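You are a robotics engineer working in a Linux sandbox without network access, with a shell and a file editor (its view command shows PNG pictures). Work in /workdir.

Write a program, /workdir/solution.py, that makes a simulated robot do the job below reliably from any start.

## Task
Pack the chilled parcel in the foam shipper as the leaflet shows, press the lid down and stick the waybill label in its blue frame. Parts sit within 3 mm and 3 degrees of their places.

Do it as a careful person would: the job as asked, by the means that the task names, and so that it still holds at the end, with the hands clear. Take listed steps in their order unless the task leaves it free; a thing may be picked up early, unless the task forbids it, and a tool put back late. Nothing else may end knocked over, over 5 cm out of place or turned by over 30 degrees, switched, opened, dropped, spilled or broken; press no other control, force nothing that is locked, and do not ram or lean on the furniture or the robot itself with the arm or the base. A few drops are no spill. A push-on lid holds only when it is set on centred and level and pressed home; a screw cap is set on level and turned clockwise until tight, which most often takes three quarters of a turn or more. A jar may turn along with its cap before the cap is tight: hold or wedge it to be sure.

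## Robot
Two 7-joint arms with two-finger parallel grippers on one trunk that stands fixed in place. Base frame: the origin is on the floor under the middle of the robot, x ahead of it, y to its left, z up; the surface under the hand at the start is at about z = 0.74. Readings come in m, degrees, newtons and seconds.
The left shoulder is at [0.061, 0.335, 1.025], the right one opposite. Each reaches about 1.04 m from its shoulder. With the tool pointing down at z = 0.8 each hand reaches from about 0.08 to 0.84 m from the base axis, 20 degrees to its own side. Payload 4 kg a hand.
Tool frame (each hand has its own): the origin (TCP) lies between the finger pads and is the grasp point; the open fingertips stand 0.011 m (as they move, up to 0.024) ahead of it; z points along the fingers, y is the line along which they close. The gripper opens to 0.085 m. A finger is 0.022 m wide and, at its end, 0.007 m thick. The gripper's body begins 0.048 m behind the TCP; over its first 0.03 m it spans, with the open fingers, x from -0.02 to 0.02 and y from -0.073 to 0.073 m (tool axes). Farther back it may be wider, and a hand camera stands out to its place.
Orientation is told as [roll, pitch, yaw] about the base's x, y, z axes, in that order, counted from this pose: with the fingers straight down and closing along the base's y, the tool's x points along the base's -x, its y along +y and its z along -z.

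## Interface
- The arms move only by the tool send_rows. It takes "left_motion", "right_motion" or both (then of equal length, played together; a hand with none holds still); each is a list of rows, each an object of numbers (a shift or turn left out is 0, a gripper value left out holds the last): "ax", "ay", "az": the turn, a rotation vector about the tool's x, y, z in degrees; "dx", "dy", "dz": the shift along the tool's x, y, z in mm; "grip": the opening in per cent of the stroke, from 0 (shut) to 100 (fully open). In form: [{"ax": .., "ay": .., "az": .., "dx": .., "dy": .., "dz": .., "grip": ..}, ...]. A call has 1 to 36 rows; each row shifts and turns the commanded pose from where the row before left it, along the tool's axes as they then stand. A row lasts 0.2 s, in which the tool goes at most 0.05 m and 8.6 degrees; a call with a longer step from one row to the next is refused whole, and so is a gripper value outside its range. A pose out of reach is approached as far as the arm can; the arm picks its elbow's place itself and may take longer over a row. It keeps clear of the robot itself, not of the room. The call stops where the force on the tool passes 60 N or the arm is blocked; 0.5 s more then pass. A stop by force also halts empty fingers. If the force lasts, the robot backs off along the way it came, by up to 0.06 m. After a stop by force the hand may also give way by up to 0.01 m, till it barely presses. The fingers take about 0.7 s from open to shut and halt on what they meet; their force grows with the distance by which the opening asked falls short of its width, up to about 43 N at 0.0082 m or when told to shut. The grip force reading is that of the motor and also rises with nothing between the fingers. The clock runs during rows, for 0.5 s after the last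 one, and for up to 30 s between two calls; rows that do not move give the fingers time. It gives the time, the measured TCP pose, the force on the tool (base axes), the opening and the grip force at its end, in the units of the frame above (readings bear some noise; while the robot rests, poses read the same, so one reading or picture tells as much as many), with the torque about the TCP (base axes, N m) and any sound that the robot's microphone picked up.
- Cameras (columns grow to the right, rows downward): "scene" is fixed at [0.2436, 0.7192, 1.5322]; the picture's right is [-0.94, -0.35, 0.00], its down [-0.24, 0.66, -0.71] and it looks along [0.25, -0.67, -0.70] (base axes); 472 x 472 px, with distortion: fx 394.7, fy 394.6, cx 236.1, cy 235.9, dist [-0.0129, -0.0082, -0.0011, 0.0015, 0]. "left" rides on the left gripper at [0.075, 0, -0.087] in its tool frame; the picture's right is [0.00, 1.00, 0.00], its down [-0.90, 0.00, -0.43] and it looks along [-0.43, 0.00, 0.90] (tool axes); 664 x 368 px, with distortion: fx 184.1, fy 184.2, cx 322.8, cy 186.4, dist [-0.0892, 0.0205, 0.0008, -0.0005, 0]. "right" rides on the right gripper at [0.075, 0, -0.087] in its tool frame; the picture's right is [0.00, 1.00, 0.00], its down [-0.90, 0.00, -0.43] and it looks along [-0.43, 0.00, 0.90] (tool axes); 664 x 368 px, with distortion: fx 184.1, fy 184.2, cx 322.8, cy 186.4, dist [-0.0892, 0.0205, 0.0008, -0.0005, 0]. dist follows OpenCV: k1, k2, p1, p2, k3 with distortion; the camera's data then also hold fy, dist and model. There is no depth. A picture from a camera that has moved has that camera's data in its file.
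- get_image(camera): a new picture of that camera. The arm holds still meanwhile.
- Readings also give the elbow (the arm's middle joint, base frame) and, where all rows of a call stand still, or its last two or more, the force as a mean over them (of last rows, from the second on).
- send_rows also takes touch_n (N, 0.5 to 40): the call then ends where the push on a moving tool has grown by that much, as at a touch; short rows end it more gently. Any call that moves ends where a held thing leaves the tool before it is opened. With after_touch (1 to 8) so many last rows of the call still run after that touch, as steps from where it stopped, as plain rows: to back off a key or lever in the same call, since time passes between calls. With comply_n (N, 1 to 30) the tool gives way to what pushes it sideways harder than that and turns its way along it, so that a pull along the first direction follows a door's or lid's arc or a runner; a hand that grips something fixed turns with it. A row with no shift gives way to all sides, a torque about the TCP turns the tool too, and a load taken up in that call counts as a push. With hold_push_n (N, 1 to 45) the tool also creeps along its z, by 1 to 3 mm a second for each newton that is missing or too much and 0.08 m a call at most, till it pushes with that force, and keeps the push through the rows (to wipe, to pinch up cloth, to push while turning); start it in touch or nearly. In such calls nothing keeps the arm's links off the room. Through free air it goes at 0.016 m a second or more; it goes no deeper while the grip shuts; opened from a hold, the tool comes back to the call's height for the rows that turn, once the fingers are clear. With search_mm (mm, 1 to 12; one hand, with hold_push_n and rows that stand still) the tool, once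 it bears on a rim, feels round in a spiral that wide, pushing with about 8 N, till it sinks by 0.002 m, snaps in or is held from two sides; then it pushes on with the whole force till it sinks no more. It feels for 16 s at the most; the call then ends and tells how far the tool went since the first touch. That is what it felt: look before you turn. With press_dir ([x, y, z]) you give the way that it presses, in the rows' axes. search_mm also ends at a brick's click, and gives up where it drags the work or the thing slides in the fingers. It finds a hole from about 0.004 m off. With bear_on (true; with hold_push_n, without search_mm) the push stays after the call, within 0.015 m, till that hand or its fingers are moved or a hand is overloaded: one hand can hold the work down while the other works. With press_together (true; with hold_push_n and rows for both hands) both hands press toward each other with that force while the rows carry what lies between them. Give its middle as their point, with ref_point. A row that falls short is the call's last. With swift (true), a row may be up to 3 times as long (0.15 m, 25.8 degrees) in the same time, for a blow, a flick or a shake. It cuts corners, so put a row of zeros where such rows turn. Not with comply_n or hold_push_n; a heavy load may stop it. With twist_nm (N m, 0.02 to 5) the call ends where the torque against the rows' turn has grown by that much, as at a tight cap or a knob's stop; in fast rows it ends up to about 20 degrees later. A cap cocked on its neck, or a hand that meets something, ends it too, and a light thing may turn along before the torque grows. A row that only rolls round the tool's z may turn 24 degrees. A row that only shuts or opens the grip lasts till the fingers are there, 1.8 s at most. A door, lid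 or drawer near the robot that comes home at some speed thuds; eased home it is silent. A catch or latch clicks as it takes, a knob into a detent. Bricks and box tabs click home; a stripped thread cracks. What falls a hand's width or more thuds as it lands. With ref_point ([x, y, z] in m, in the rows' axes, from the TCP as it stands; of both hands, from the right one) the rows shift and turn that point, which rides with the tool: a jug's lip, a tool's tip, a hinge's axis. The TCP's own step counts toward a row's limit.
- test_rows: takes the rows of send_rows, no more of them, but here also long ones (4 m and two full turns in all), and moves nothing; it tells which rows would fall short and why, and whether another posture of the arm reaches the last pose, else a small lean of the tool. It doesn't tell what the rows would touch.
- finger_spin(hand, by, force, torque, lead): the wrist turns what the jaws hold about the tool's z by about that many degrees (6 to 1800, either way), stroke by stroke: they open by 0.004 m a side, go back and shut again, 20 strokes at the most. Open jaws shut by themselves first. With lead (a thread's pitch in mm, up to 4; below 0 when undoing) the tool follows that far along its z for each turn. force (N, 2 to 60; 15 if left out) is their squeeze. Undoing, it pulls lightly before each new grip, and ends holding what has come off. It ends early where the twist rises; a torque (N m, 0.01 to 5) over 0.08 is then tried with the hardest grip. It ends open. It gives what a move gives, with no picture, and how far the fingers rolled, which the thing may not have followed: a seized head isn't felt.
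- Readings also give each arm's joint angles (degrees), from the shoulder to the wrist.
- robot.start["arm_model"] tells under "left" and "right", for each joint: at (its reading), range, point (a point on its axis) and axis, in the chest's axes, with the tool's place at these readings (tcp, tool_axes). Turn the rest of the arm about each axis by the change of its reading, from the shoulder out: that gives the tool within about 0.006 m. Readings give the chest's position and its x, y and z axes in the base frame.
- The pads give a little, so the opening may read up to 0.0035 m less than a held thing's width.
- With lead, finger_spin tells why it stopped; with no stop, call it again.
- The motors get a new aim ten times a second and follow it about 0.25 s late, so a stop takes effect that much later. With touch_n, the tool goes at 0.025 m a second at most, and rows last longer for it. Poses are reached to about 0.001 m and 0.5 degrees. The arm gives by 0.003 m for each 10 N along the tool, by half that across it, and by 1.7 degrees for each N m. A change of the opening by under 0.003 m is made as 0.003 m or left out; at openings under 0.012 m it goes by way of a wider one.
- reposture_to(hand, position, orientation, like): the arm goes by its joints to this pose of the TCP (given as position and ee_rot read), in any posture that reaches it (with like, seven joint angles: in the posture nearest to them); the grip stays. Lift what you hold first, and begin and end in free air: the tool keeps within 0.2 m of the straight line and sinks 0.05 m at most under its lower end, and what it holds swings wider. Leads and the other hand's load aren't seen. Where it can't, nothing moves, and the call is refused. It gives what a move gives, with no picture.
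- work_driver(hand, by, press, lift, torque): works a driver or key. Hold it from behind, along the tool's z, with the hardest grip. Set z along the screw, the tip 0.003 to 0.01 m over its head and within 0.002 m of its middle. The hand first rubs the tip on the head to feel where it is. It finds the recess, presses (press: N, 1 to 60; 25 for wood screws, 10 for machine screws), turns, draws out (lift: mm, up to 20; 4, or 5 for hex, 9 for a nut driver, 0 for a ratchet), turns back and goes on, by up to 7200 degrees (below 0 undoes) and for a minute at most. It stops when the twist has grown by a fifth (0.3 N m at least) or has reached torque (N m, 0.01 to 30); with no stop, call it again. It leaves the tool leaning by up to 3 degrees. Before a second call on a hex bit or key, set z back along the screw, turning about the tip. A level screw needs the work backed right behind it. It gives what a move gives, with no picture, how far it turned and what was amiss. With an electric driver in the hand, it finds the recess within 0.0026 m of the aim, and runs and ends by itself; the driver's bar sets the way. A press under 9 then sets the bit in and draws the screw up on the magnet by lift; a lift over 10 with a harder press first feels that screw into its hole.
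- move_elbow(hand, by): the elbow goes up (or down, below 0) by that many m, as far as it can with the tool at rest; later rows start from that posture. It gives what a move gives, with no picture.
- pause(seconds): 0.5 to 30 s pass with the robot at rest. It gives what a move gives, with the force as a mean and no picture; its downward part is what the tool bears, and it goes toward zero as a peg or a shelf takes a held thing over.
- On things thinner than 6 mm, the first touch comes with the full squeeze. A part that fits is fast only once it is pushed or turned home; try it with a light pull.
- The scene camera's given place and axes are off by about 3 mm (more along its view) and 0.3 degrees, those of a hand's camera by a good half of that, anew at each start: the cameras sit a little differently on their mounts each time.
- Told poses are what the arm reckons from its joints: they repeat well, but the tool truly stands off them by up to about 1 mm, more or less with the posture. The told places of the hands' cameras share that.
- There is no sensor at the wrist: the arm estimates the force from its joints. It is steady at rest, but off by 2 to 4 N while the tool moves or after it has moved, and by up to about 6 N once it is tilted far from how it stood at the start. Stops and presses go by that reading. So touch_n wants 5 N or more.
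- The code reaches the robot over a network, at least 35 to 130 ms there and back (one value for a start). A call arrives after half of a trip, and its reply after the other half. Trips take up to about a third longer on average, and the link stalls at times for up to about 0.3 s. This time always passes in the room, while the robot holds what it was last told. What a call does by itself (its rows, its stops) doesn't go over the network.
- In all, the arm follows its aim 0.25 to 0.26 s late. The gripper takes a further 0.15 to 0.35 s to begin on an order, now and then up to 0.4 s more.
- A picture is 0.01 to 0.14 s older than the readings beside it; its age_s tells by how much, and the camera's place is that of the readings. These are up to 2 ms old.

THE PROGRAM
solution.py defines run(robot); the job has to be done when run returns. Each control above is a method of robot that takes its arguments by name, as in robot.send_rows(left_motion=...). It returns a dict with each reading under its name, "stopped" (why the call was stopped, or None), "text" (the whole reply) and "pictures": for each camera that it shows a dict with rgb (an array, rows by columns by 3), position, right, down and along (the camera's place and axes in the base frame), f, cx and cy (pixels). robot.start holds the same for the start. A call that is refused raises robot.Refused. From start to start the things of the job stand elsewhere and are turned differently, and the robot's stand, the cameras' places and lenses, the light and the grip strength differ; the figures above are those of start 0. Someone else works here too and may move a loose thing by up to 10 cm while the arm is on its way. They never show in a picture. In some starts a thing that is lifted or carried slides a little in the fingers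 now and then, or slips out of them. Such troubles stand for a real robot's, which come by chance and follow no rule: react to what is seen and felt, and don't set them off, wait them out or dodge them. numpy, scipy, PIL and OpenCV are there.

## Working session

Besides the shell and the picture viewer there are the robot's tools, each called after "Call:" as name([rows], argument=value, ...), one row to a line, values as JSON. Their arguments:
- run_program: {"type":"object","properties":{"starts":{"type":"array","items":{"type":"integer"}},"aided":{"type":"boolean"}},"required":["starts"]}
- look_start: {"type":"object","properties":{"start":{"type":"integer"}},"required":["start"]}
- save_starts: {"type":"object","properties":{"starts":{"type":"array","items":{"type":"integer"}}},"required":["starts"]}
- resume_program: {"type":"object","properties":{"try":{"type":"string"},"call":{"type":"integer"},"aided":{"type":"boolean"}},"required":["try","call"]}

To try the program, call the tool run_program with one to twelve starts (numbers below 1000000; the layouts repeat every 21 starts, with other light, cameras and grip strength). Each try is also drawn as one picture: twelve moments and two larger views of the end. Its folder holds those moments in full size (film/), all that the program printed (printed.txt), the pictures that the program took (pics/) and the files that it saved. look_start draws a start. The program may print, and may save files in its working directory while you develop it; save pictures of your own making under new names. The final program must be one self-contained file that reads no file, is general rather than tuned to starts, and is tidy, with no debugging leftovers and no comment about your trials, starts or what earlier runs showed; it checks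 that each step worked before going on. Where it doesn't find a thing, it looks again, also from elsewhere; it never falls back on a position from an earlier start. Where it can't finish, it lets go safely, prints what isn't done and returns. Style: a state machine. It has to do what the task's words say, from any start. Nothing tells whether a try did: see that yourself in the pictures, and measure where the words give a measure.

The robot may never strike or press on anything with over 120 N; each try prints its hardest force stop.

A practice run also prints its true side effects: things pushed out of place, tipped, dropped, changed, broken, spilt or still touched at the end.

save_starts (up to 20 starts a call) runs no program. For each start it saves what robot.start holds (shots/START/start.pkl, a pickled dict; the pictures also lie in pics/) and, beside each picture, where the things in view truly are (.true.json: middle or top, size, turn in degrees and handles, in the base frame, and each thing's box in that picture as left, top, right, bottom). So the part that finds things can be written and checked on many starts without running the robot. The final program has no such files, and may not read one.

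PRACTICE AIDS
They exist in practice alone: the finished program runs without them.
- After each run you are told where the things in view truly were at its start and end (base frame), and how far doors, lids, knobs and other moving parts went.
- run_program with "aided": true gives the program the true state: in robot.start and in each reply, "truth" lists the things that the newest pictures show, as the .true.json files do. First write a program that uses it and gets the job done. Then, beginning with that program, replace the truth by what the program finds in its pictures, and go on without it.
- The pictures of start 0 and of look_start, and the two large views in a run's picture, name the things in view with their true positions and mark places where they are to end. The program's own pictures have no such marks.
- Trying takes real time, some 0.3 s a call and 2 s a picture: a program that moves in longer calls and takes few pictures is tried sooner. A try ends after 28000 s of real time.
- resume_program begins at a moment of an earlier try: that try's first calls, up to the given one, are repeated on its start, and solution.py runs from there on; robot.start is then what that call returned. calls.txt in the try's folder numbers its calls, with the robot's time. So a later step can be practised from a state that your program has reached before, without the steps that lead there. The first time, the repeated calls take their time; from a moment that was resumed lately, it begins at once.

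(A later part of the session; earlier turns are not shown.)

Call:
run_program(starts=[20,97,98,99,100,101,102,103,105,106,107,108])

```text
start 20: the program ran to its end; ended at 601 s after 386 calls; force stops 0; side effects: none; picture: runs/081_start20/film.png
truly, at the start (base frame, m): foam shipper middle [0.618, -0.038, 0.771], turned -98.0 degrees; long divider middle [0.813, -0.02, 0.767], turned -90.0 degrees; short divider middle [0.775, -0.02, 0.767], turned -90.0 degrees; short divider middle [0.737, -0.02, 0.767], turned -90.0 degrees; chilli sauce bottle middle [0.472, -0.069, 0.779], turned -14.0 degrees; honey bottle middle [0.591, -0.236, 0.779], turned -107.0 degrees; chilli sauce bottle middle [0.361, -0.22, 0.779], turned -90.0 degrees; chilli sauce bottle middle [0.626, -0.334, 0.779], turned 99.0 degrees; honey bottle middle [0.743, -0.421, 0.779], turned -20.0 degrees; chilli sauce bottle middle [0.327, -0.307, 0.779], turned 42.0 degrees; ice brick middle [0.409, 0.101, 0.774], turned 161.0 degrees; ice brick middle [0.544, 0.4, 0.774], turned 91.0 degrees; ice brick middle [0.75, 0.368, 0.774], turned 73.0 degrees; ice brick middle [0.644, 0.376, 0.774], turned -3.0 degrees; foam lid middle [0.634, 0.233, 0.777], turned -3.0 degrees; waybill label middle [0.774, -0.287, 0.815], turned -91.0 degrees
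truly, at the end (base frame, m): foam shipper middle [0.621, -0.036, 0.771], turned -98.0 degrees; foam lid middle [0.622, -0.035, 0.831], turned -98.0 degrees; waybill label middle [0.622, -0.035, 0.85], turned -8.0 degrees; platen roller middle [0.545, -0.57, 0.755], turned -90.0 degrees; print head middle [0.605, -0.55, 0.765], turned -90.0 degrees; roll cover middle [0.71, -0.545, 0.785], turned -90.0 degrees
The parcel is packed, shut and labelled.

start 97: the program ran to its end; ended at 654 s after 578 calls; force stops 0; side effects: none; picture: runs/081_start97/film.png
truly, at the start (base frame, m): foam shipper middle [0.579, -0.067, 0.771], turned 85.0 degrees; long divider middle [0.763, -0.07, 0.767], turned -90.0 degrees; short divider middle [0.725, -0.07, 0.767], turned -90.0 degrees; short divider middle [0.687, -0.07, 0.767], turned -90.0 degrees; chilli sauce bottle middle [0.427, -0.178, 0.779], turned 118.0 degrees; honey bottle middle [0.295, -0.296, 0.779], turned 106.0 degrees; chilli sauce bottle middle [0.524, -0.349, 0.779], turned 13.0 degrees; chilli sauce bottle middle [0.603, -0.365, 0.779], turned 15.0 degrees; honey bottle middle [0.375, -0.505, 0.779], turned -151.0 degrees; chilli sauce bottle middle [0.619, -0.274, 0.779], turned -178.0 degrees; ice brick middle [0.759, 0.308, 0.774], turned -58.0 degrees; ice brick middle [0.87, 0.249, 0.774], turned 100.0 degrees; ice brick middle [0.683, 0.326, 0.774], turned -80.0 degrees; ice brick middle [0.596, 0.335, 0.774], turned -22.0 degrees; foam lid middle [0.573, 0.197, 0.777], turned 1.0 degrees; waybill label middle [0.723, -0.392, 0.815], turned -91.0 degrees
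truly, at the end (base frame, m): foam shipper middle [0.58, -0.067, 0.771], turned 85.0 degrees; long divider middle [0.58, -0.068, 0.777], turned -95.0 degrees; short divider middle [0.582, -0.038, 0.777], turned 175.0 degrees; short divider middle [0.578, -0.099, 0.777], turned 175.0 degrees; chilli sauce bottle middle [0.605, -0.13, 0.794], turned 139.0 degrees; honey bottle middle [0.611, -0.071, 0.794], turned 65.0 degrees; chilli sauce bottle middle [0.615, -0.009, 0.794], turned 65.0 degrees; chilli sauce bottle middle [0.555, -0.004, 0.794], turned 11.0 degrees; honey bottle middle [0.549, -0.065, 0.794], turned -123.0 degrees; chilli sauce bottle middle [0.544, -0.125, 0.794], turned 175.0 degrees; ice brick middle [0.62, 0.038, 0.789], turned -95.0 degrees; ice brick middle [0.87, 0.249, 0.774], turned 100.0 degrees; ice brick middle [0.541, -0.171, 0.789], turned -95.0 degrees; ice brick middle [0.602, -0.177, 0.789], turned -95.0 degrees; foam lid middle [0.573, 0.197, 0.777], turned 1.0 degrees; waybill label middle [0.723, -0.392, 0.815], turned -91.0 degrees
take: the fingers met something
take: the fingers met something
take: the fingers met something
take: the fingers met something
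take: the fingers met something
take: the fingers met something
take: the fingers met something
take: the fingers met something
take: the fingers met something
take: the fingers met something
take: the fingers met something
take: the fingers met something
take: the fingers met something
take: the fingers met something
take: the fingers met something
take: the fingers met something
take: the fingers met something
take: the fingers met something
take: the fingers met something
take: the fingers met something
take: the fingers met something
Not done: ice brick not in place (1 of 4); lid not in place (1 of 1); waybill label not in place (1 of 1); lid not pressed down; waybill label not pressed down

start 98: the program ran to its end; ended at 691 s after 458 calls; force stops 0; side effects: none; picture: runs/081_start98/film.png
truly, at the start (base frame, m): foam shipper middle [0.505, -0.103, 0.771], turned -91.0 degrees; long divider middle [0.813, -0.12, 0.767], turned -90.0 degrees; short divider middle [0.775, -0.12, 0.767], turned -90.0 degrees; short divider middle [0.737, -0.12, 0.767], turned -90.0 degrees; chilli sauce bottle middle [0.398, -0.418, 0.779], turned -79.0 degrees; honey bottle middle [0.625, -0.316, 0.779], turned -178.0 degrees; chilli sauce bottle middle [0.674, -0.22, 0.779], turned 89.0 degrees; chilli sauce bottle middle [0.831, -0.525, 0.779], turned -141.0 degrees; honey bottle middle [0.654, -0.414, 0.779], turned -18.0 degrees; chilli sauce bottle middle [0.416, -0.31, 0.779], turned 7.0 degrees; ice brick middle [0.526, 0.354, 0.774], turned -40.0 degrees; ice brick middle [0.742, 0.287, 0.774], turned -109.0 degrees; ice brick middle [0.491, 0.219, 0.774], turned -132.0 degrees; ice brick middle [0.614, 0.292, 0.774], turned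 164.0 degrees; foam lid middle [0.688, 0.155, 0.777], turned 1.0 degrees; waybill label middle [0.768, -0.39, 0.815], turned -90.0 degrees
truly, at the end (base frame, m): foam shipper middle [0.509, -0.102, 0.771], turned -91.0 degrees; foam lid middle [0.509, -0.102, 0.831], turned -91.0 degrees; waybill label middle [0.509, -0.102, 0.85], turned -1.0 degrees; post cap middle [0.405, 0.489, 0.747], turned -90.0 degrees; code plate middle [0.525, 0.52, 0.763], turned -90.0 degrees; post cap middle [0.405, 0.545, 0.747], turned -90.0 degrees; post cap middle [0.405, 0.601, 0.747], turned -90.0 degrees; code plate middle [0.525, 0.624, 0.763], turned -90.0 degrees; shelf divider middle [0.64, 0.492, 0.768], turned -90.0 degrees; shelf divider middle [0.64, 0.532, 0.768], turned -90.0 degrees; shelf divider middle [0.64, 0.572, 0.768], turned -90.0 degrees; platen roller middle [0.545, -0.67, 0.755], turned -90.0 degrees; print head middle [0.605, -0.65, 0.765], turned -90.0 degrees; shelf divider middle [0.64, 0.612, 0.768], turned -90.0 degrees; shelf divider middle [0.64, 0.652, 0.768], turned -90.0 degrees; roll cover middle [0.71, -0.645, 0.785], turned -90.0 degrees
carry: the left arm was stopped on its way
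The parcel is packed, shut and labelled.

start 99: the program ran to its end; ended at 619 s after 415 calls; force stops 0; side effects: none; picture: runs/081_start99/film.png
truly, at the start (base frame, m): foam shipper middle [0.585, 0.022, 0.771], turned -88.0 degrees; long divider middle [0.763, 0.03, 0.767], turned -90.0 degrees; short divider middle [0.725, 0.03, 0.767], turned -90.0 degrees; short divider middle [0.687, 0.03, 0.767], turned -90.0 degrees; chilli sauce bottle middle [0.49, -0.202, 0.779], turned 11.0 degrees; honey bottle middle [0.604, -0.249, 0.779], turned 67.0 degrees; chilli sauce bottle middle [0.721, -0.134, 0.779], turned 110.0 degrees; chilli sauce bottle middle [0.659, -0.364, 0.779], turned -160.0 degrees; honey bottle middle [0.39, -0.375, 0.779], turned -58.0 degrees; chilli sauce bottle middle [0.411, -0.047, 0.779], turned -165.0 degrees; ice brick middle [0.364, 0.378, 0.774], turned 128.0 degrees; ice brick middle [0.685, 0.423, 0.774], turned 123.0 degrees; ice brick middle [0.341, 0.248, 0.774], turned 114.0 degrees; ice brick middle [0.605, 0.408, 0.774], turned 10.0 degrees; foam lid middle [0.617, 0.276, 0.777], turned -2.0 degrees; waybill label middle [0.778, -0.258, 0.815], turned -98.0 degrees
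truly, at the end (base frame, m): foam shipper middle [0.588, 0.022, 0.771], turned -88.0 degrees; foam lid middle [0.589, 0.022, 0.831], turned -88.0 degrees; waybill label middle [0.588, 0.02, 0.85], turned 2.0 degrees; platen roller middle [0.495, -0.52, 0.755], turned -90.0 degrees; print head middle [0.555, -0.5, 0.765], turned -90.0 degrees; roll cover middle [0.66, -0.495, 0.785], turned -90.0 degrees; post cap middle [0.355, 0.639, 0.747], turned -90.0 degrees; code plate middle [0.475, 0.67, 0.763], turned -90.0 degrees; shelf divider middle [0.59, 0.642, 0.768], turned -90.0 degrees; post cap middle [0.355, 0.695, 0.747], turned -90.0 degrees; shelf divider middle [0.59, 0.682, 0.768], turned -90.0 degrees; shelf divider middle [0.59, 0.722, 0.768], turned -90.0 degrees; post cap middle [0.355, 0.751, 0.747], turned -90.0 degrees; code plate middle [0.475, 0.774, 0.763], turned -90.0 degrees; printer body middle [0.605, -0.723, 0.775], turned -90.0 degrees; shelf divider middle [0.59, 0.762, 0.768], turned -90.0 degrees
carry: the ice brick has slipped out
The parcel is packed, shut and labelled.

start 100: the program ran to its end; ended at 714 s after 438 calls; force stops 0; side effects: none; picture: runs/081_start100/film.png
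truly, at the start (base frame, m): foam shipper middle [0.578, -0.131, 0.771], turned -91.0 degrees; long divider middle [0.763, -0.12, 0.767], turned -90.0 degrees; short divider middle [0.725, -0.12, 0.767], turned -90.0 degrees; short divider middle [0.687, -0.12, 0.767], turned -90.0 degrees; chilli sauce bottle middle [0.402, -0.106, 0.779], turned -34.0 degrees; honey bottle middle [0.396, -0.235, 0.779], turned 81.0 degrees; chilli sauce bottle middle [0.601, -0.393, 0.779], turned 74.0 degrees; chilli sauce bottle middle [0.493, -0.413, 0.779], turned 28.0 degrees; honey bottle middle [0.401, -0.422, 0.779], turned 109.0 degrees; chilli sauce bottle middle [0.445, -0.327, 0.779], turned -91.0 degrees; ice brick middle [0.531, 0.281, 0.774], turned 69.0 degrees; ice brick middle [0.727, 0.296, 0.774], turned -129.0 degrees; ice brick middle [0.445, 0.291, 0.774], turned -108.0 degrees; ice brick middle [0.418, 0.036, 0.774], turned 68.0 degrees; foam lid middle [0.621, 0.142, 0.777], turned 7.0 degrees; waybill label middle [0.729, -0.404, 0.815], turned -93.0 degrees
truly, at the end (base frame, m): foam shipper middle [0.577, -0.131, 0.771], turned -91.0 degrees; foam lid middle [0.577, -0.13, 0.831], turned -91.0 degrees; waybill label middle [0.577, -0.13, 0.85], turned -1.0 degrees; post cap middle [0.355, 0.489, 0.747], turned -90.0 degrees; post cap middle [0.355, 0.545, 0.747], turned -90.0 degrees; shelf divider middle [0.59, 0.492, 0.768], turned -90.0 degrees; shelf divider middle [0.59, 0.532, 0.768], turned -90.0 degrees; post cap middle [0.355, 0.601, 0.747], turned -90.0 degrees; shelf divider middle [0.59, 0.572, 0.768], turned -90.0 degrees; shelf divider middle [0.59, 0.612, 0.768], turned -90.0 degrees; print head middle [0.555, -0.65, 0.765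], turned -90.0 degrees; platen roller middle [0.495, -0.67, 0.755], turned -90.0 degrees; roll cover middle [0.66, -0.645, 0.785], turned -90.0 degrees; label feeder middle [0.747, -0.405, 0.777], turned -93.0 degrees
insert: the long divider doesn't go in
insert: the long divider doesn't go in
insert: the long divider doesn't go in
insert: the long divider doesn't go in
insert: the honey bottle doesn't go in
The parcel is packed, shut and labelled.

start 101: the program ran to its end; ended at 694 s after 464 calls; force stops 0; side effects: none; picture: runs/081_start101/film.png
truly, at the start (base frame, m): foam shipper middle [0.56, 0.039, 0.771], turned -90.0 degrees; long divider middle [0.763, 0.03, 0.767], turned -90.0 degrees; short divider middle [0.725, 0.03, 0.767], turned -90.0 degrees; short divider middle [0.687, 0.03, 0.767], turned -90.0 degrees; chilli sauce bottle middle [0.821, -0.355, 0.779], turned -18.0 degrees; honey bottle middle [0.491, -0.213, 0.779], turned -82.0 degrees; chilli sauce bottle middle [0.41, -0.132, 0.779], turned -147.0 degrees; chilli sauce bottle middle [0.366, -0.328, 0.779], turned -45.0 degrees; honey bottle middle [0.584, -0.179, 0.779], turned 76.0 degrees; chilli sauce bottle middle [0.602, -0.364, 0.779], turned 113.0 degrees; ice brick middle [0.371, 0.121, 0.774], turned 21.0 degrees; ice brick middle [0.617, 0.398, 0.774], turned 116.0 degrees; ice brick middle [0.82, 0.329, 0.774], turned 35.0 degrees; ice brick middle [0.428, 0.414, 0.774], turned 18.0 degrees; foam lid middle [0.62, 0.278, 0.777], turned 0.0 degrees; waybill label middle [0.736, -0.245, 0.815], turned -88.0 degrees
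truly, at the end (base frame, m): foam shipper middle [0.565, 0.04, 0.771], turned -90.0 degrees; foam lid middle [0.565, 0.041, 0.831], turned -90.0 degrees; waybill label middle [0.565, 0.041, 0.85], turned 0.0 degrees; platen roller middle [0.495, -0.52, 0.755], turned -90.0 degrees; print head middle [0.555, -0.5, 0.765], turned -90.0 degrees; roll cover middle [0.66, -0.495, 0.785], turned -90.0 degrees; post cap middle [0.355, 0.639, 0.747], turned -90.0 degrees; code plate middle [0.475, 0.67, 0.763], turned -90.0 degrees; shelf divider middle [0.59, 0.642, 0.768], turned -90.0 degrees; shelf divider middle [0.59, 0.682, 0.768], turned -90.0 degrees; shelf divider middle [0.59, 0.722, 0.768], turned -90.0 degrees; printer body middle [0.605, -0.723, 0.775], turned -90.0 degrees
carry: the left arm was stopped on its way
The parcel is packed, shut and labelled.

start 102: the program ran to its end; ended at 592 s after 379 calls; force stops 0; side effects: none; picture: runs/081_start102/film.png
truly, at the start (base frame, m): foam shipper middle [0.477, -0.037, 0.771], turned -171.0 degrees; long divider middle [0.763, -0.07, 0.767], turned -90.0 degrees; short divider middle [0.725, -0.07, 0.767], turned -90.0 degrees; short divider middle [0.687, -0.07, 0.767], turned -90.0 degrees; chilli sauce bottle middle [0.321, -0.244, 0.779], turned -73.0 degrees; honey bottle middle [0.62, -0.342, 0.779], turned 125.0 degrees; chilli sauce bottle middle [0.796, -0.45, 0.779], turned -147.0 degrees; chilli sauce bottle middle [0.366, -0.37, 0.779], turned 87.0 degrees; honey bottle middle [0.368, -0.467, 0.779], turned 117.0 degrees; chilli sauce bottle middle [0.488, -0.245, 0.779], turned -69.0 degrees; ice brick middle [0.737, 0.284, 0.774], turned 39.0 degrees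; ice brick middle [0.616, 0.326, 0.774], turned -35.0 degrees; ice brick middle [0.408, 0.351, 0.774], turned -7.0 degrees; ice brick middle [0.678, 0.369, 0.774], turned -27.0 degrees; foam lid middle [0.53, 0.175, 0.777], turned -8.0 degrees; waybill label middle [0.758, -0.33, 0.815], turned -77.0 degrees
truly, at the end (base frame, m): foam shipper middle [0.48, -0.036, 0.771], turned -171.0 degrees; foam lid middle [0.481, -0.035, 0.831], turned 9.0 degrees; waybill label middle [0.479, -0.035, 0.85], turned -81.0 degrees; code plate middle [0.475, 0.57, 0.763], turned -90.0 degrees; post cap middle [0.355, 0.539, 0.747], turned -90.0 degrees; post cap middle [0.355, 0.595, 0.747], turned -90.0 degrees; shelf divider middle [0.59, 0.542, 0.768], turned -90.0 degrees; print head middle [0.555, -0.6, 0.765], turned -90.0 degrees; platen roller middle [0.495, -0.62, 0.755], turned -90.0 degrees; shelf divider middle [0.59, 0.582, 0.768], turned -90.0 degrees; post cap middle [0.355, 0.651, 0.747], turned -90.0 degrees; code plate middle [0.475, 0.674, 0.763], turned -90.0 degrees; shelf divider middle [0.59, 0.622, 0.768], turned -90.0 degrees; roll cover middle [0.66, -0.595, 0.785], turned -90.0 degrees; shelf divider middle [0.59, 0.662, 0.768], turned -90.0 degrees; shelf divider middle [0.59, 0.702, 0.768], turned -90.0 degrees
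The parcel is packed, shut and labelled.

start 103: the program ran to its end; ended at 610 s after 390 calls; force stops 0; side effects: none; picture: runs/081_start103/film.png
truly, at the start (base frame, m): foam shipper middle [0.629, -0.02, 0.771], turned -89.0 degrees; long divider middle [0.813, -0.02, 0.767], turned -90.0 degrees; short divider middle [0.775, -0.02, 0.767], turned -90.0 degrees; short divider middle [0.737, -0.02, 0.767], turned -90.0 degrees; chilli sauce bottle middle [0.763, -0.212, 0.779], turned 133.0 degrees; honey bottle middle [0.611, -0.223, 0.779], turned -120.0 degrees; chilli sauce bottle middle [0.417, -0.145, 0.779], turned -76.0 degrees; chilli sauce bottle middle [0.476, -0.37, 0.779], turned -131.0 degrees; honey bottle middle [0.463, -0.289, 0.779], turned 86.0 degrees; chilli sauce bottle middle [0.45, 0.007, 0.779], turned 18.0 degrees; ice brick middle [0.519, 0.365, 0.774], turned 78.0 degrees; ice brick middle [0.357, 0.192, 0.774], turned 25.0 degrees; ice brick middle [0.682, 0.386, 0.774], turned 50.0 degrees; ice brick middle [0.765, 0.356, 0.774], turned -3.0 degrees; foam lid middle [0.667, 0.226, 0.777], turned 3.0 degrees; waybill label middle [0.729, -0.34, 0.815], turned -109.0 degrees
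truly, at the end (base frame, m): foam shipper middle [0.633, -0.018, 0.771], turned -89.0 degrees; foam lid middle [0.633, -0.017, 0.831], turned -89.0 degrees; waybill label middle [0.633, -0.017, 0.85], turned 1.0 degrees; post cap middle [0.405, 0.589, 0.747], turned -90.0 degrees; platen roller middle [0.545, -0.57, 0.755], turned -90.0 degrees; print head middle [0.605, -0.55, 0.765], turned -90.0 degrees; shelf divider middle [0.64, 0.592, 0.768], turned -90.0 degrees; roll cover middle [0.71, -0.545, 0.785], turned -90.0 degrees; label feeder middle [0.746, -0.346, 0.777], turned -109.0 degrees
The parcel is packed, shut and labelled.

start 105: the program ran to its end; ended at 619 s after 398 calls; force stops 0; side effects: none; picture: runs/081_start105/film.png
truly, at the start (base frame, m): foam shipper middle [0.571, -0.093, 0.771], turned -91.0 degrees; long divider middle [0.763, -0.07, 0.767], turned -90.0 degrees; short divider middle [0.725, -0.07, 0.767], turned -90.0 degrees; short divider middle [0.687, -0.07, 0.767], turned -90.0 degrees; chilli sauce bottle middle [0.387, -0.196, 0.779], turned 24.0 degrees; honey bottle middle [0.439, -0.112, 0.779], turned 86.0 degrees; chilli sauce bottle middle [0.592, -0.333, 0.779], turned -156.0 degrees; chilli sauce bottle middle [0.525, -0.457, 0.779], turned -10.0 degrees; honey bottle middle [0.638, -0.454, 0.779], turned 58.0 degrees; chilli sauce bottle middle [0.37, -0.359, 0.779], turned 145.0 degrees; ice brick middle [0.799, 0.25, 0.774], turned 16.0 degrees; ice brick middle [0.568, 0.326, 0.774], turned -56.0 degrees; ice brick middle [0.422, 0.388, 0.774], turned -174.0 degrees; ice brick middle [0.88, 0.264, 0.774], turned 146.0 degrees; foam lid middle [0.575, 0.169, 0.777],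 turned -1.0 degrees; waybill label middle [0.731, -0.323, 0.815], turned -104.0 degrees
truly, at the end (base frame, m): foam shipper middle [0.574, -0.093, 0.771], turned -91.0 degrees; foam lid middle [0.575, -0.093, 0.831], turned -91.0 degrees; waybill label middle [0.575, -0.094, 0.85], turned -1.0 degrees; code plate middle [0.475, 0.57, 0.763], turned -90.0 degrees; post cap middle [0.355, 0.539, 0.747], turned -90.0 degrees; post cap middle [0.355, 0.595, 0.747], turned -90.0 degrees; shelf divider middle [0.59, 0.542, 0.768], turned -90.0 degrees; print head middle [0.555, -0.6, 0.765], turned -90.0 degrees; platen roller middle [0.495, -0.62, 0.755], turned -90.0 degrees; shelf divider middle [0.59, 0.582, 0.768], turned -90.0 degrees; shelf divider middle [0.59, 0.622, 0.768], turned -90.0 degrees; roll cover middle [0.66, -0.595, 0.785], turned -90.0 degrees; label feeder middle [0.748, -0.327, 0.777], turned -104.0 degrees
The parcel is packed, shut and labelled.

start 106: the program ran to its end; ended at 648 s after 431 calls; force stops 0; side effects: none; picture: runs/081_start106/film.png
truly, at the start (base frame, m): foam shipper middle [0.441, -0.019, 0.771], turned 179.0 degrees; long divider middle [0.763, 0.03, 0.767], turned -90.0 degrees; short divider middle [0.725, 0.03, 0.767], turned -90.0 degrees; short divider middle [0.687, 0.03, 0.767], turned -90.0 degrees; chilli sauce bottle middle [0.439, -0.174, 0.779], turned -140.0 degrees; honey bottle middle [0.658, -0.117, 0.779], turned -2.0 degrees; chilli sauce bottle middle [0.584, -0.163, 0.779], turned -13.0 degrees; chilli sauce bottle middle [0.767, -0.371, 0.779], turned -164.0 degrees; honey bottle middle [0.44, -0.34, 0.779], turned -113.0 degrees; chilli sauce bottle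 middle [0.528, -0.249, 0.779], turned -150.0 degrees; ice brick middle [0.665, 0.395, 0.774], turned -122.0 degrees; ice brick middle [0.877, 0.392, 0.774], turned -53.0 degrees; ice brick middle [0.593, 0.279, 0.774], turned -31.0 degrees; ice brick middle [0.49, 0.157, 0.774], turned -156.0 degrees; foam lid middle [0.399, 0.346, 0.777], turned 25.0 degrees; waybill label middle [0.716, -0.232, 0.815], turned -94.0 degrees
truly, at the end (base frame, m): foam shipper middle [0.444, -0.017, 0.771], turned 179.0 degrees; foam lid middle [0.445, -0.017, 0.831], turned -1.0 degrees; waybill label middle [0.444, -0.017, 0.85], turned -91.0 degrees; platen roller middle [0.495, -0.52, 0.755], turned -90.0 degrees; print head middle [0.555, -0.5, 0.765], turned -90.0 degrees; roll cover middle [0.66, -0.495, 0.785], turned -90.0 degrees; post cap middle [0.355, 0.639, 0.747], turned -90.0 degrees; code plate middle [0.475, 0.67, 0.763], turned -90.0 degrees; shelf divider middle [0.59, 0.642, 0.768], turned -90.0 degrees; post cap middle [0.355, 0.695, 0.747], turned -90.0 degrees; shelf divider middle [0.59, 0.682, 0.768], turned -90.0 degrees; shelf divider middle [0.59, 0.722, 0.768], turned -90.0 degrees; code plate middle [0.475, 0.774, 0.763], turned -90.0 degrees; printer body middle [0.605, -0.723, 0.775], turned -90.0 degrees; shelf divider middle [0.59, 0.762, 0.768], turned -90.0 degrees
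carry: the left arm was stopped on its way
The parcel is packed, shut and labelled.

start 107: the program ran to its end; ended at 730 s after 493 calls; force stops 0; side effects: none; picture: runs/081_start107/film.png
truly, at the start (base frame, m): foam shipper middle [0.561, 0.026, 0.771], turned -87.0 degrees; long divider middle [0.763, 0.03, 0.767], turned -90.0 degrees; short divider middle [0.725, 0.03, 0.767], turned -90.0 degrees; short divider middle [0.687, 0.03, 0.767], turned -90.0 degrees; chilli sauce bottle middle [0.422, 0.011, 0.779], turned -167.0 degrees; honey bottle middle [0.737, -0.107, 0.779], turned 84.0 degrees; chilli sauce bottle middle [0.339, -0.149, 0.779], turned -109.0 degrees; chilli sauce bottle middle [0.596, -0.299, 0.779], turned 48.0 degrees; honey bottle middle [0.382, -0.304, 0.779], turned 31.0 degrees; chilli sauce bottle middle [0.56, -0.178, 0.779], turned 51.0 degrees; ice brick middle [0.282, 0.392, 0.774], turned 115.0 degrees; ice brick middle [0.372, 0.167, 0.774], turned -54.0 degrees; ice brick middle [0.62, 0.412, 0.774], turned -106.0 degrees; ice brick middle [0.832, 0.372, 0.774], turned 43.0 degrees; foam lid middle [0.639, 0.281, 0.777], turned 0.0 degrees; waybill label middle [0.739, -0.23, 0.815], turned -89.0 degrees
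truly, at the end (base frame, m): foam shipper middle [0.564, 0.028, 0.771], turned -87.0 degrees; foam lid middle [0.565, 0.028, 0.831], turned -87.0 degrees; waybill label middle [0.565, 0.027, 0.85], turned 3.0 degrees; platen roller middle [0.495, -0.52, 0.755], turned -90.0 degrees; print head middle [0.555, -0.5, 0.765], turned -90.0 degrees; roll cover middle [0.66, -0.495, 0.785], turned -90.0 degrees; printer body middle [0.605, -0.723, 0.775], turned -90.0 degrees
carry: the left arm was stopped on its way
carry: the right arm was stopped on its way
carry: the right arm was stopped on its way
insert: the ice brick doesn't go in
carry: the left arm was stopped on its way
The parcel is packed, shut and labelled.

start 108: the program ran to its end; ended at 626 s after 390 calls; force stops 0; side effects: none; picture: runs/081_start108/film.png
truly, at the start (base frame, m): foam shipper middle [0.484, 0.077, 0.771], turned 4.0 degrees; long divider middle [0.763, 0.03, 0.767], turned -90.0 degrees; short divider middle [0.725, 0.03, 0.767], turned -90.0 degrees; short divider middle [0.687, 0.03, 0.767], turned -90.0 degrees; chilli sauce bottle middle [0.618, -0.098, 0.779], turned -72.0 degrees; honey bottle middle [0.698, -0.354, 0.779], turned -131.0 degrees; chilli sauce bottle middle [0.566, -0.194, 0.779], turned -36.0 degrees; chilli sauce bottle middle [0.453, -0.356, 0.779], turned 163.0 degrees; honey bottle middle [0.716, -0.128, 0.779], turned 111.0 degrees; chilli sauce bottle middle [0.425, -0.178, 0.779], turned 45.0 degrees; ice brick middle [0.335, 0.349, 0.774], turned 142.0 degrees; ice brick middle [0.623, 0.437, 0.774], turned -33.0 degrees; ice brick middle [0.378, 0.236, 0.774], turned 121.0 degrees; ice brick middle [0.857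, 0.391, 0.774], turned -126.0 degrees; foam lid middle [0.588, 0.27, 0.777], turned -2.0 degrees; waybill label middle [0.718, -0.24, 0.815], turned -90.0 degrees
truly, at the end (base frame, m): foam shipper middle [0.487, 0.079, 0.771], turned 4.0 degrees; foam lid middle [0.487, 0.079, 0.831], turned 4.0 degrees; waybill label middle [0.487, 0.079, 0.85], turned -86.0 degrees; platen roller middle [0.495, -0.52, 0.755], turned -90.0 degrees; print head middle [0.555, -0.5, 0.765], turned -90.0 degrees; roll cover middle [0.66, -0.495, 0.785], turned -90.0 degrees; post cap middle [0.355, 0.639, 0.747], turned -90.0 degrees; shelf divider middle [0.59, 0.642, 0.768], turned -90.0 degrees; printer body middle [0.605, -0.723, 0.775], turned -90.0 degrees
The parcel is packed, shut and labelled.
```

```bash
cd /workdir && md5sum solution.py && ls runs | tail -15 && ls runs/081_start97 && cat runs/081_start97/printed.txt && cat mk.sh lg.sh
```

```text
b927f331d3301fcb2eb4342d0a2b2168  solution.py
080_start94
080_start95
080_start96
081_start100
081_start101
081_start102
081_start103
081_start105
081_start106
081_start107
081_start108
081_start20
081_start97
081_start98
081_start99
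calls.txt
film
film.png
pics
printed.txt
solution.py
take: the fingers met something
take: the fingers met something
take: the fingers met something
take: the fingers met something
take: the fingers met something
take: the fingers met something
take: the fingers met something
take: the fingers met something
take: the fingers met something
take: the fingers met something
take: the fingers met something
take: the fingers met something
take: the fingers met something
take: the fingers met something
take: the fingers met something
take: the fingers met something
take: the fingers met something
take: the fingers met something
take: the fingers met something
take: the fingers met something
take: the fingers met something
Not done: ice brick not in place (1 of 4); lid not in place (1 of 1); waybill label not in place (1 of 1); lid not pressed down; waybill label not pressed down
#!/bin/bash
# development build: mk.sh [extra files]
cd /workdir; cat src/p*.py dev/d_log.py "$@" > solution.py; python3 -m py_compile solution.py
#!/bin/bash
# lg.sh run [from [to]] : compact log
f=$(ls -d /workdir/runs/$1*|head -1)/log.txt
sed 's/ q \[[^]]*\]//; s/ \[0.273, 0.156, 0.0[0-9]*\]//; s/; the commanded pose.*//' $f | cut -c1-${W:-170} | sed -n "${2:-1},${3:-\$}p"
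```

```bash
cd /workdir && cat src/p45_room.py src/p60_plan.py
```

```text
# ---------------------------------------------------------------- the room

class Thing:
    """A thing of the job where it was last seen; `place` is its place in the shipper once it is packed.
    It is `fallen` if it doesn't stand on the table or in the rack."""

    def __init__(self, kind, pose, fallen=False):
        self.kind, self.pose, self.place, self.fallen, self.tried = kind, pose, None, fallen, []

    def corners(self):
        return self.pose.at(self.kind.corners)

    def middle(self):
        return self.pose.at(UP * self.kind.height / 2)

    def note_try(self, tool):
        self.tried.append((self.middle(), tool))

    def was_tried(self, tool):
        """Tells whether a hand has already come for the thing like this, and it still lies where it lay then."""
        fingers = np.outer((0, -0.03), UP)
        return any(np.linalg.norm(tool.at(fingers) - other.at(fingers)) < 0.018 for middle, other in self.tried
                   if np.linalg.norm(middle - self.middle()) < 0.008)

    def likeliest(self, pose):
        """Of the poses in which the thing looks the same, the one that is turned least from its last."""
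        spin = pose.yaw - self.pose.yaw
        return pose @ Pose.flat(0, 0, 0, wrap(spin, self.kind.period) - spin) if self.kind.period else pose


# The fixed furniture, in the axes of the divider rack, whose y faces the robot.
LEAFLET = Body((0.215, 0.05), 0, 0.31, (0, -0.05))
LEAFLET_FOOT = Pose((0, -0.064, 0), turn((1, 0, 0), 30))
NEXT_LEAFLET_AT = -0.755
NEXT_STATIONS = [Body((0.205, 0.1125), 0, 0.092, (-0.655, 0.1425)), Body((0.2, 0.3), 0, 0.07, (0.79, 0.1))]
BACK_WALL = Body((1.0, 0.1), 0, 1.0, (0, -0.35))
TRUNK = Body((0.13, 0.42), 0, 1.15)
DISPENSER = Body((0.060, 0.059), -LABEL_LEVEL, 0, (0.019, 0))


class Room:
    """What stands on the table."""

    def __init__(self):
        self.things, self.dispenser = [], None
        self.furniture = [(Pose(), [TRUNK])]

    def furnish(self, rack, views):
        """Notes the rack and the furniture round it. The views tell where along the wall the leaflet leans."""
        foot, xs = rack @ LEAFLET_FOOT, np.arange(-0.4, 0.5, 0.005)
        points = foot.at([[(x, 0, z) for z in (0.04, 0.06, 0.08, 0.1, 0.12)] for x in xs])
        votes = sum(view.sample(view.clear * (view.plane("is cream") - 0.4), view.project(points)) for view in views)
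        leaflet_at = xs[np.argmax(np.convolve(votes.sum(1), np.ones(85), "same"))]
        self.things.append(Thing(RACK, rack))
        self.furniture += [(foot @ Pose((x, 0, 0)), [LEAFLET]) for x in (leaflet_at, NEXT_LEAFLET_AT)]
        self.furniture.append((rack, NEXT_STATIONS + [BACK_WALL]))

    def all(self, kind):
        return [thing for thing in self.things if thing.kind is kind]

    def one(self, kind):
        return next(iter(self.all(kind)), None)

    def loose(self, kind):
        return [thing for thing in self.all(kind) if not thing.place]

    def at(self, place):
        return next((thing for thing in self.things if thing.place is place), None)

    def in_shipper(self, pose):
        return bool((np.abs(self.one(SHIPPER).pose.local(pose.p)[:2]) < SHIPPER_HALF).all())

    def move(self, thing, pose):
        """Notes a thing's new pose. What is packed goes along with the shipper."""
        pose = thing.likeliest(pose)
        if thing.kind is SHIPPER:
            for packed in self.things:
                if packed.place:
                    packed.pose = pose @ thing.pose.inv() @ packed.pose
        thing.pose = pose

    def obstacles(self, without=None):
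        found = self.furniture + [(t.pose, t.kind.bodies) for t in self.things if t is not without]
        return found + [(self.dispenser, [DISPENSER])] if self.dispenser else found

    def gaps(self, points, without=None, heed=0.04):
        """The distances of these points from the table, and then from each obstacle that lies within `heed`."""
        gaps = [points[:, 2].min() - TABLE, heed]
        for pose, bodies in self.obstacles(without):
            local = pose.local(points)
            low, high = local.min(0) - heed, local.max(0) + heed
            gaps += [body.distance(local).min() for body in bodies
                     if (body.centre + body.half > low).all() and (body.centre - body.half < high).all()]
        return np.array(gaps)

    def ground(self, spot):
        """The height at which fingertips come to rest at this spot: on the table, or on the rack's base."""
        point = self.one(RACK).pose.local(np.r_[spot[:2], TABLE][None])
        return TABLE + RACK_TOP * (RACK.bodies[0].distance(point)[0] < 0.007)

    def hides(self, points, eye, without):
        """Tells for each point whether a thing stands between it and the eye."""
        return np.any([body.hides(thing.pose.local(points), thing.pose.local(eye))
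                       for thing in self.things if thing is not without for body in thing.kind.bodies], 0)

    def highest(self, without=None):
        return max([TABLE + 0.095] + [thing.corners()[:, 2].max() for thing in self.things if thing is not without])


# ---------------------------------------------------------------- grasps and places

class Place:
    """Where a part belongs, in the shipper's axes; it passes the rim shifted by `bias`.
    A place that isn't `packed` is a spot elsewhere, in the base's axes."""

    def __init__(self, kind, pose, bias=(0, 0, 0), packed=True):
        self.kind, self.pose, self.bias, self.packed = kind, pose, np.array(bias, float), packed


PACKING = ([Place(LONG_DIVIDER, Pose.flat(0, 0, FLOOR, 0))]
           + [Place(SHORT_DIVIDER, Pose.flat(0.030 * a, 0, FLOOR, 90)) for a in SIDES]
           + [Place(HONEY, Pose.flat(0, 0.0302 * b, FLOOR, 0)) for b in SIDES]
           + [Place(CHILLI, Pose.flat(0.0602 * a, 0.0302 * b, FLOOR, 0)) for a in SIDES for b in SIDES]
           + [Place(BRICK, Pose.flat(0.1075 * a, 0.030 * b, FLOOR, 90), (-0.002 * a, -0.0005 * b, 0))
              for a in SIDES for b in SIDES]
           + [Place(LID, Pose.flat(0, 0, LEDGE, 0))])
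LID_PLACE = PACKING[-1]
LABEL_PLACE = Place(LABEL, Pose.flat(0, 0, LEDGE + LID_TOP, 0))


class Grasp:
    """A way to hold a thing across its `width`: `tool` is the hand's pose in the thing's axes, once the fingers have
    `tipped` it square to the pads. They come over it by `depth` at their `opening`, and let go to `release`."""

    def __init__(self, tool, width, opening, release, depth, cost, tipped):
        self.tool, self.width, self.opening, self.release = tool, width, opening, release
        self.depth, self.cost, self.tipped = depth, cost, tipped

    def on(self, thing):
        """The hand's pose as it takes the thing."""
        return thing.pose @ self.tipped @ self.tool


def top_grasp(kind, width, opening, release, low, side, pitch, x=0.0, lean=0.0, cost=0.0):
    """The pads meet the thing at `x` along it and reach from the height `low` up to its top; `side` and `pitch`
    turn the hand in the thing's axes; a divider may be tipped by `lean` in its rack."""
    axes, swing, depth = hand_axes(side, pitch), np.radians(pitch), kind.height - low
    back = depth / 2 * np.cos(swing)
    contact = np.array([x, 0, low + back * np.cos(swing) + 0.011 * abs(np.sin(swing))])
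    cost += abs(pitch) / 12 + (pitch / 30) ** 2 + (pitch < 0) + abs(lean) / 3
    return Grasp(Pose(contact - (tip_ahead(width) - back) * axes[:, 2], axes), width, opening, release, depth, cost,
                 Pose(R=turn((1, 0, 0), lean)))


def divider_grasps(kind, offsets):
    return [top_grasp(kind, 0.003, 0.020, 0.014, low, side, pitch, x, lean, cost)
            for low, cost in ((0.014, 0), (0.022, 8)) for side in (0, 180) for x in offsets
            for pitch in (0, 12, 24, 33, 42, -12, -24) for lean in (0, 3, -3, 6, -6, 9, -9)]


def bottle_grasps(kind):
    return [top_grasp(kind, 0.035, 0.055, 0.047, 0.059, side, pitch) for side in range(0, 360, 30)
            for pitch in (0, 12, 24, 36, -15, -30)]


PITCHES = (0, 10, 20, 30, 40, -10, -20, -30)
GRASPS = {
    LONG_DIVIDER: divider_grasps(LONG_DIVIDER, (0.0,)),
    SHORT_DIVIDER: divider_grasps(SHORT_DIVIDER, (-0.030, -0.021, 0.021, 0.030)),
    CHILLI: bottle_grasps(CHILLI),
    HONEY: bottle_grasps(HONEY),
    BRICK: [top_grasp(BRICK, 0.019, opening, 0.026, 0.0495, side, pitch, x, cost=cost)
            for side in (0, 180) for pitch in PITCHES
            for opening, x, cost in ((0.036, 0, 0), (0.031, -0.015, 6), (0.031, 0.015, 6))],
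    LID: [top_grasp(LID, 0.041, FULL_OPENING, FULL_OPENING, LID_TOP + 0.001, side, pitch, x) for side in (0, 180)
          for x in (-HANDLE_AT, HANDLE_AT) for pitch in PITCHES],
}
# Grasps that only serve to set a thing down nearer by.
SPARE_GRASPS = {
    BRICK: [top_grasp(BRICK, 0.055, 0.075, 0.07, 0.04, side, pitch) for side in (90, 270) for pitch in PITCHES],
}


class Plan:
    """One part's move: the arm and grasp that take it, and its place, turned by `spin`.
    A plan with a `sequel` ends where the other hand takes the part over. The hold on a fallen divider is `unsure`."""

    def __init__(self, arm, thing, grasp, place, spin, cost):
        self.arm, self.thing, self.grasp, self.place, self.spin, self.cost = arm, thing, grasp, place, spin, cost
        self.in_hand, self.release, self.tries, self.searches = grasp.tool.inv(), grasp.release, 0, 0
        self.sequel, self.unsure = None, thing.fallen and thing.kind in DIVIDERS

    def pick(self):
        return self.grasp.on(self.thing)

    def before(self, room_to_spare):
        """The hand's pose before it comes over the thing."""
        pick = self.pick()
        return pick.moved((-pick.R[:, 2] if self.thing.fallen else UP) * (self.grasp.depth + room_to_spare))

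    def note_hold(self, tool):
        """Notes where the thing sits in fingers that have shut on it at this pose: they square it to the pads."""
        self.in_hand.p[[0, 2]] = tool.local(self.thing.pose.p)[[0, 2]]

    def note_slide(self, view, shape):
        """Notes how the thing sits in the fingers if this view shows that it has slid."""
        tool = self.arm.pose
        held, (x, y, _) = tool @ self.in_hand, tool.R.T
        free = freedoms(("shift", x, 0.002), ("shift", y, 0.001), ("shift", UP, 0.008), ("turn", y, 6))
        free[-1, :3] = np.cross(free[-1, 3:], held.p - tool.p)
        for ways in (free,) if self.unsure else (free[:-1], free):
            fit = max((Fit(shape, held.raised(-sunk), [view], ways, reaches=(6, 4, 2, 2))
                       for sunk in (0, 0.008, 0.016, 0.024, -0.008)), key=lambda fit: round(fit.share, 1))
            if fit.good(0.55 if self.unsure else 0.7):
                if self.unsure or fit.pose.angle_to(held) > 3:
                    self.in_hand = tool.inv() @ fit.pose.moved(y * (y @ (held.p - fit.pose.p)))
                elif abs(fit.pose.p[2] - held.p[2]) > 0.0025:
                    self.in_hand = tool.inv() @ held.at_height(fit.pose.p[2])
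                return

    def turn_back(self, room):
        """Makes the spot from which the thing was taken its place; or, if it had fallen, a free one nearby.
        Gives the hand's pose there."""
        spots = (spot for spot in (free_spots(room, self.thing) if self.thing.fallen else ())
                 if np.isfinite(effort(room, self.arm, spot @ self.in_hand.inv(), self.release, self.thing)))
        self.place, self.spin, self.sequel = Place(self.thing.kind, next(spots, self.thing.pose), packed=False), 0, None
        return self.put(room)

    def held_kind(self):
        return SQUEEZED_LID if self.thing.kind is LID and self.arm.width < 0.06 else self.thing.kind

    def is_held(self):
        if self.thing.kind is LID:
            return 0.03 < self.arm.width < 0.075
        return max(-0.005, -0.5 * self.grasp.width) < self.arm.width - self.grasp.width < 0.003

    def check_hold(self):
        if not self.is_held():
            raise Setback(f"the {self.thing.kind.name} has slipped out")

    def outline(self):
        """Points round the held thing, in tool axes."""
        return self.in_hand.at(self.held_kind().corners)

    def target(self, room):
        frame = room.one(SHIPPER).pose if self.place.packed else Pose()
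        return frame @ self.place.pose @ Pose.flat(0, 0, 0, self.spin)

    def put(self, room):
        return self.target(room) @ self.in_hand.inv()


def effort(room, arm, tool, opening, thing, least_gap=0.001):
    """How awkward it is for the hand to come down to a pose: infinite if it is out of reach or blocked."""
    cost = arm.kinematics.posture(tool, 0.727)[1] + (min(0, arm.kinematics.outward * tool.p[1] + 0.08) / 0.08) ** 2
    if np.isfinite(cost):
        cost += arm.kinematics.posture(tool.raised(0.04), 0.733)[1]
    if np.isfinite(cost):
        gaps = room.gaps(tool.at(hand_points(opening)), thing, heed=0.015)
        cost += np.inf if gaps.min() < least_gap else 4 * ((1 - np.minimum(gaps, 0.015) / 0.015) ** 2).sum()
    return cost


def pick_effort(room, arm, thing, grasp):
    """The effort of taking a thing in a grasp. To take a fallen one, the fingers may brush its surroundings."""
    return effort(room, arm, grasp.on(thing), grasp.opening, thing, -0.001 if thing.fallen else 0.001)


def best_put(room, arm, thing, grasp, target, place):
    """The plan that sets a thing in this grasp down at the target pose with the least effort."""
    cost, spin = min((effort(room, arm, target @ Pose.flat(0, 0, 0, spin) @ grasp.tool, grasp.release, thing), spin)
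                     for spin in range(0, 360, thing.kind.period or 30))
    return Plan(arm, thing, grasp, place, spin, grasp.cost + cost)


def best_plan(room, arms, thing, grasps, target, place):
    """The easiest way to take a thing to the target pose, or None."""
    best, least = None, np.inf
    for arm, grasp in itertools.product(arms, sorted(grasps, key=lambda grasp: grasp.cost)):
        cost = 1.5 * arms.index(arm)
        if cost + grasp.cost < least:
            cost += pick_effort(room, arm, thing, grasp)
        if cost + grasp.cost < least:
            plan = best_put(room, arm, thing, grasp, target, place)
            if cost + plan.cost < least:
                best, least = plan, cost + plan.cost
    return best


def free_spots(room, thing):
    """Poses on the table at which a thing would stand free, the nearest first."""
    spots = [Pose.flat(x, y, TABLE, yaw) for x in np.arange(0.34, 0.7, 0.04) for y in np.arange(-0.44, 0.45, 0.04)
             for yaw in (0, 45, 90, 135)[:4 if thing.kind.period else 1]]
    return (spot for spot in sorted(spots, key=lambda spot: apart(spot, thing.pose))
            if room.gaps(spot.at(thing.kind.corners), thing)[1:].min() > 0.035)


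def staging_plan(room, arms, thing, target):
    """A way to set a thing down on a free spot from which it can be packed, or None."""
    kind = thing.kind
    for spot in itertools.islice(free_spots(room, thing), 40):
        place = Place(kind, spot, packed=False)
        plan = best_plan(room, arms, thing, GRASPS[kind] + SPARE_GRASPS.get(kind, []), spot, place)
        if plan and best_plan(room, arms, Thing(kind, spot), GRASPS[kind], target, place):
            return plan
    return None


def viewpoint(room, arm, spot, offset, side):
    """The hand's pose at which its camera, about at this offset from a spot, sees it clear of the fingers."""
    eye = spot + offset
    for _ in range(2):
        axes = hand_axes(side, 8 + np.degrees(np.arctan2((spot - eye) @ heading(side), (eye - spot)[2])))
        pose = arm.within_reach(arm.aloft(Pose(eye - axes @ CAMERA_AT, axes), room))
        eye = pose.at(CAMERA_AT)
    return pose


def easiest_views(room, arms, spot, again):
    """The arm, and three poses of it, from which its camera sees a spot best; from other sides if it looks `again`."""
    eyes = 0.24 * np.array([(-0.3, -0.55, 1), (0.35, 0, 1), (-0.3, 0.55, 1)]) * ((-0.8, 0.7, 0.9) if again else 1)
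    options = []
    for arm, side in itertools.product(arms, range(0, 360, 30)):
        offsets = eyes @ turn(UP, side).T
        poses = [viewpoint(room, arm, spot, offset, side) for offset in offsets]
        cost = sum(effort(room, arm, pose, FULL_OPENING, None) / 3 + 30 * np.linalg.norm(pose.at(CAMERA_AT) - eye)
                   for pose, eye in zip(poses, spot + offsets))
        options.append((cost + 2 * arms.index(arm) + arm.aim.angle_to(poses[0]) / 60, arm, poses))
    _, arm, poses = min(options, key=first)
    return arm, poses[::-1] if apart(arm.aim, poses[-1]) < apart(arm.aim, poses[0]) else poses


def easiest_press(room, arms, spots):
    """The arm, and its poses, that press best on these spots of the lid."""
    best, least = (None, None), np.inf
    for pitch, arm, side in itertools.product((0, 10, 20, 32), arms, range(0, 360, 30)):
        pads = [fingertips(spot, hand_axes(room.one(LID).pose.yaw + side, pitch)) for spot in spots]
        cost = pitch / 2 + arms.index(arm) + arm.aim.angle_to(pads[0]) / 90 + (side % 90 > 0)
        if cost < least:
            cost += np.mean([effort(room, arm, pad.raised(0.02), 0.0, None) for pad in pads])
        if cost < least:
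            best, least = (arm, pads), cost
    return best
```

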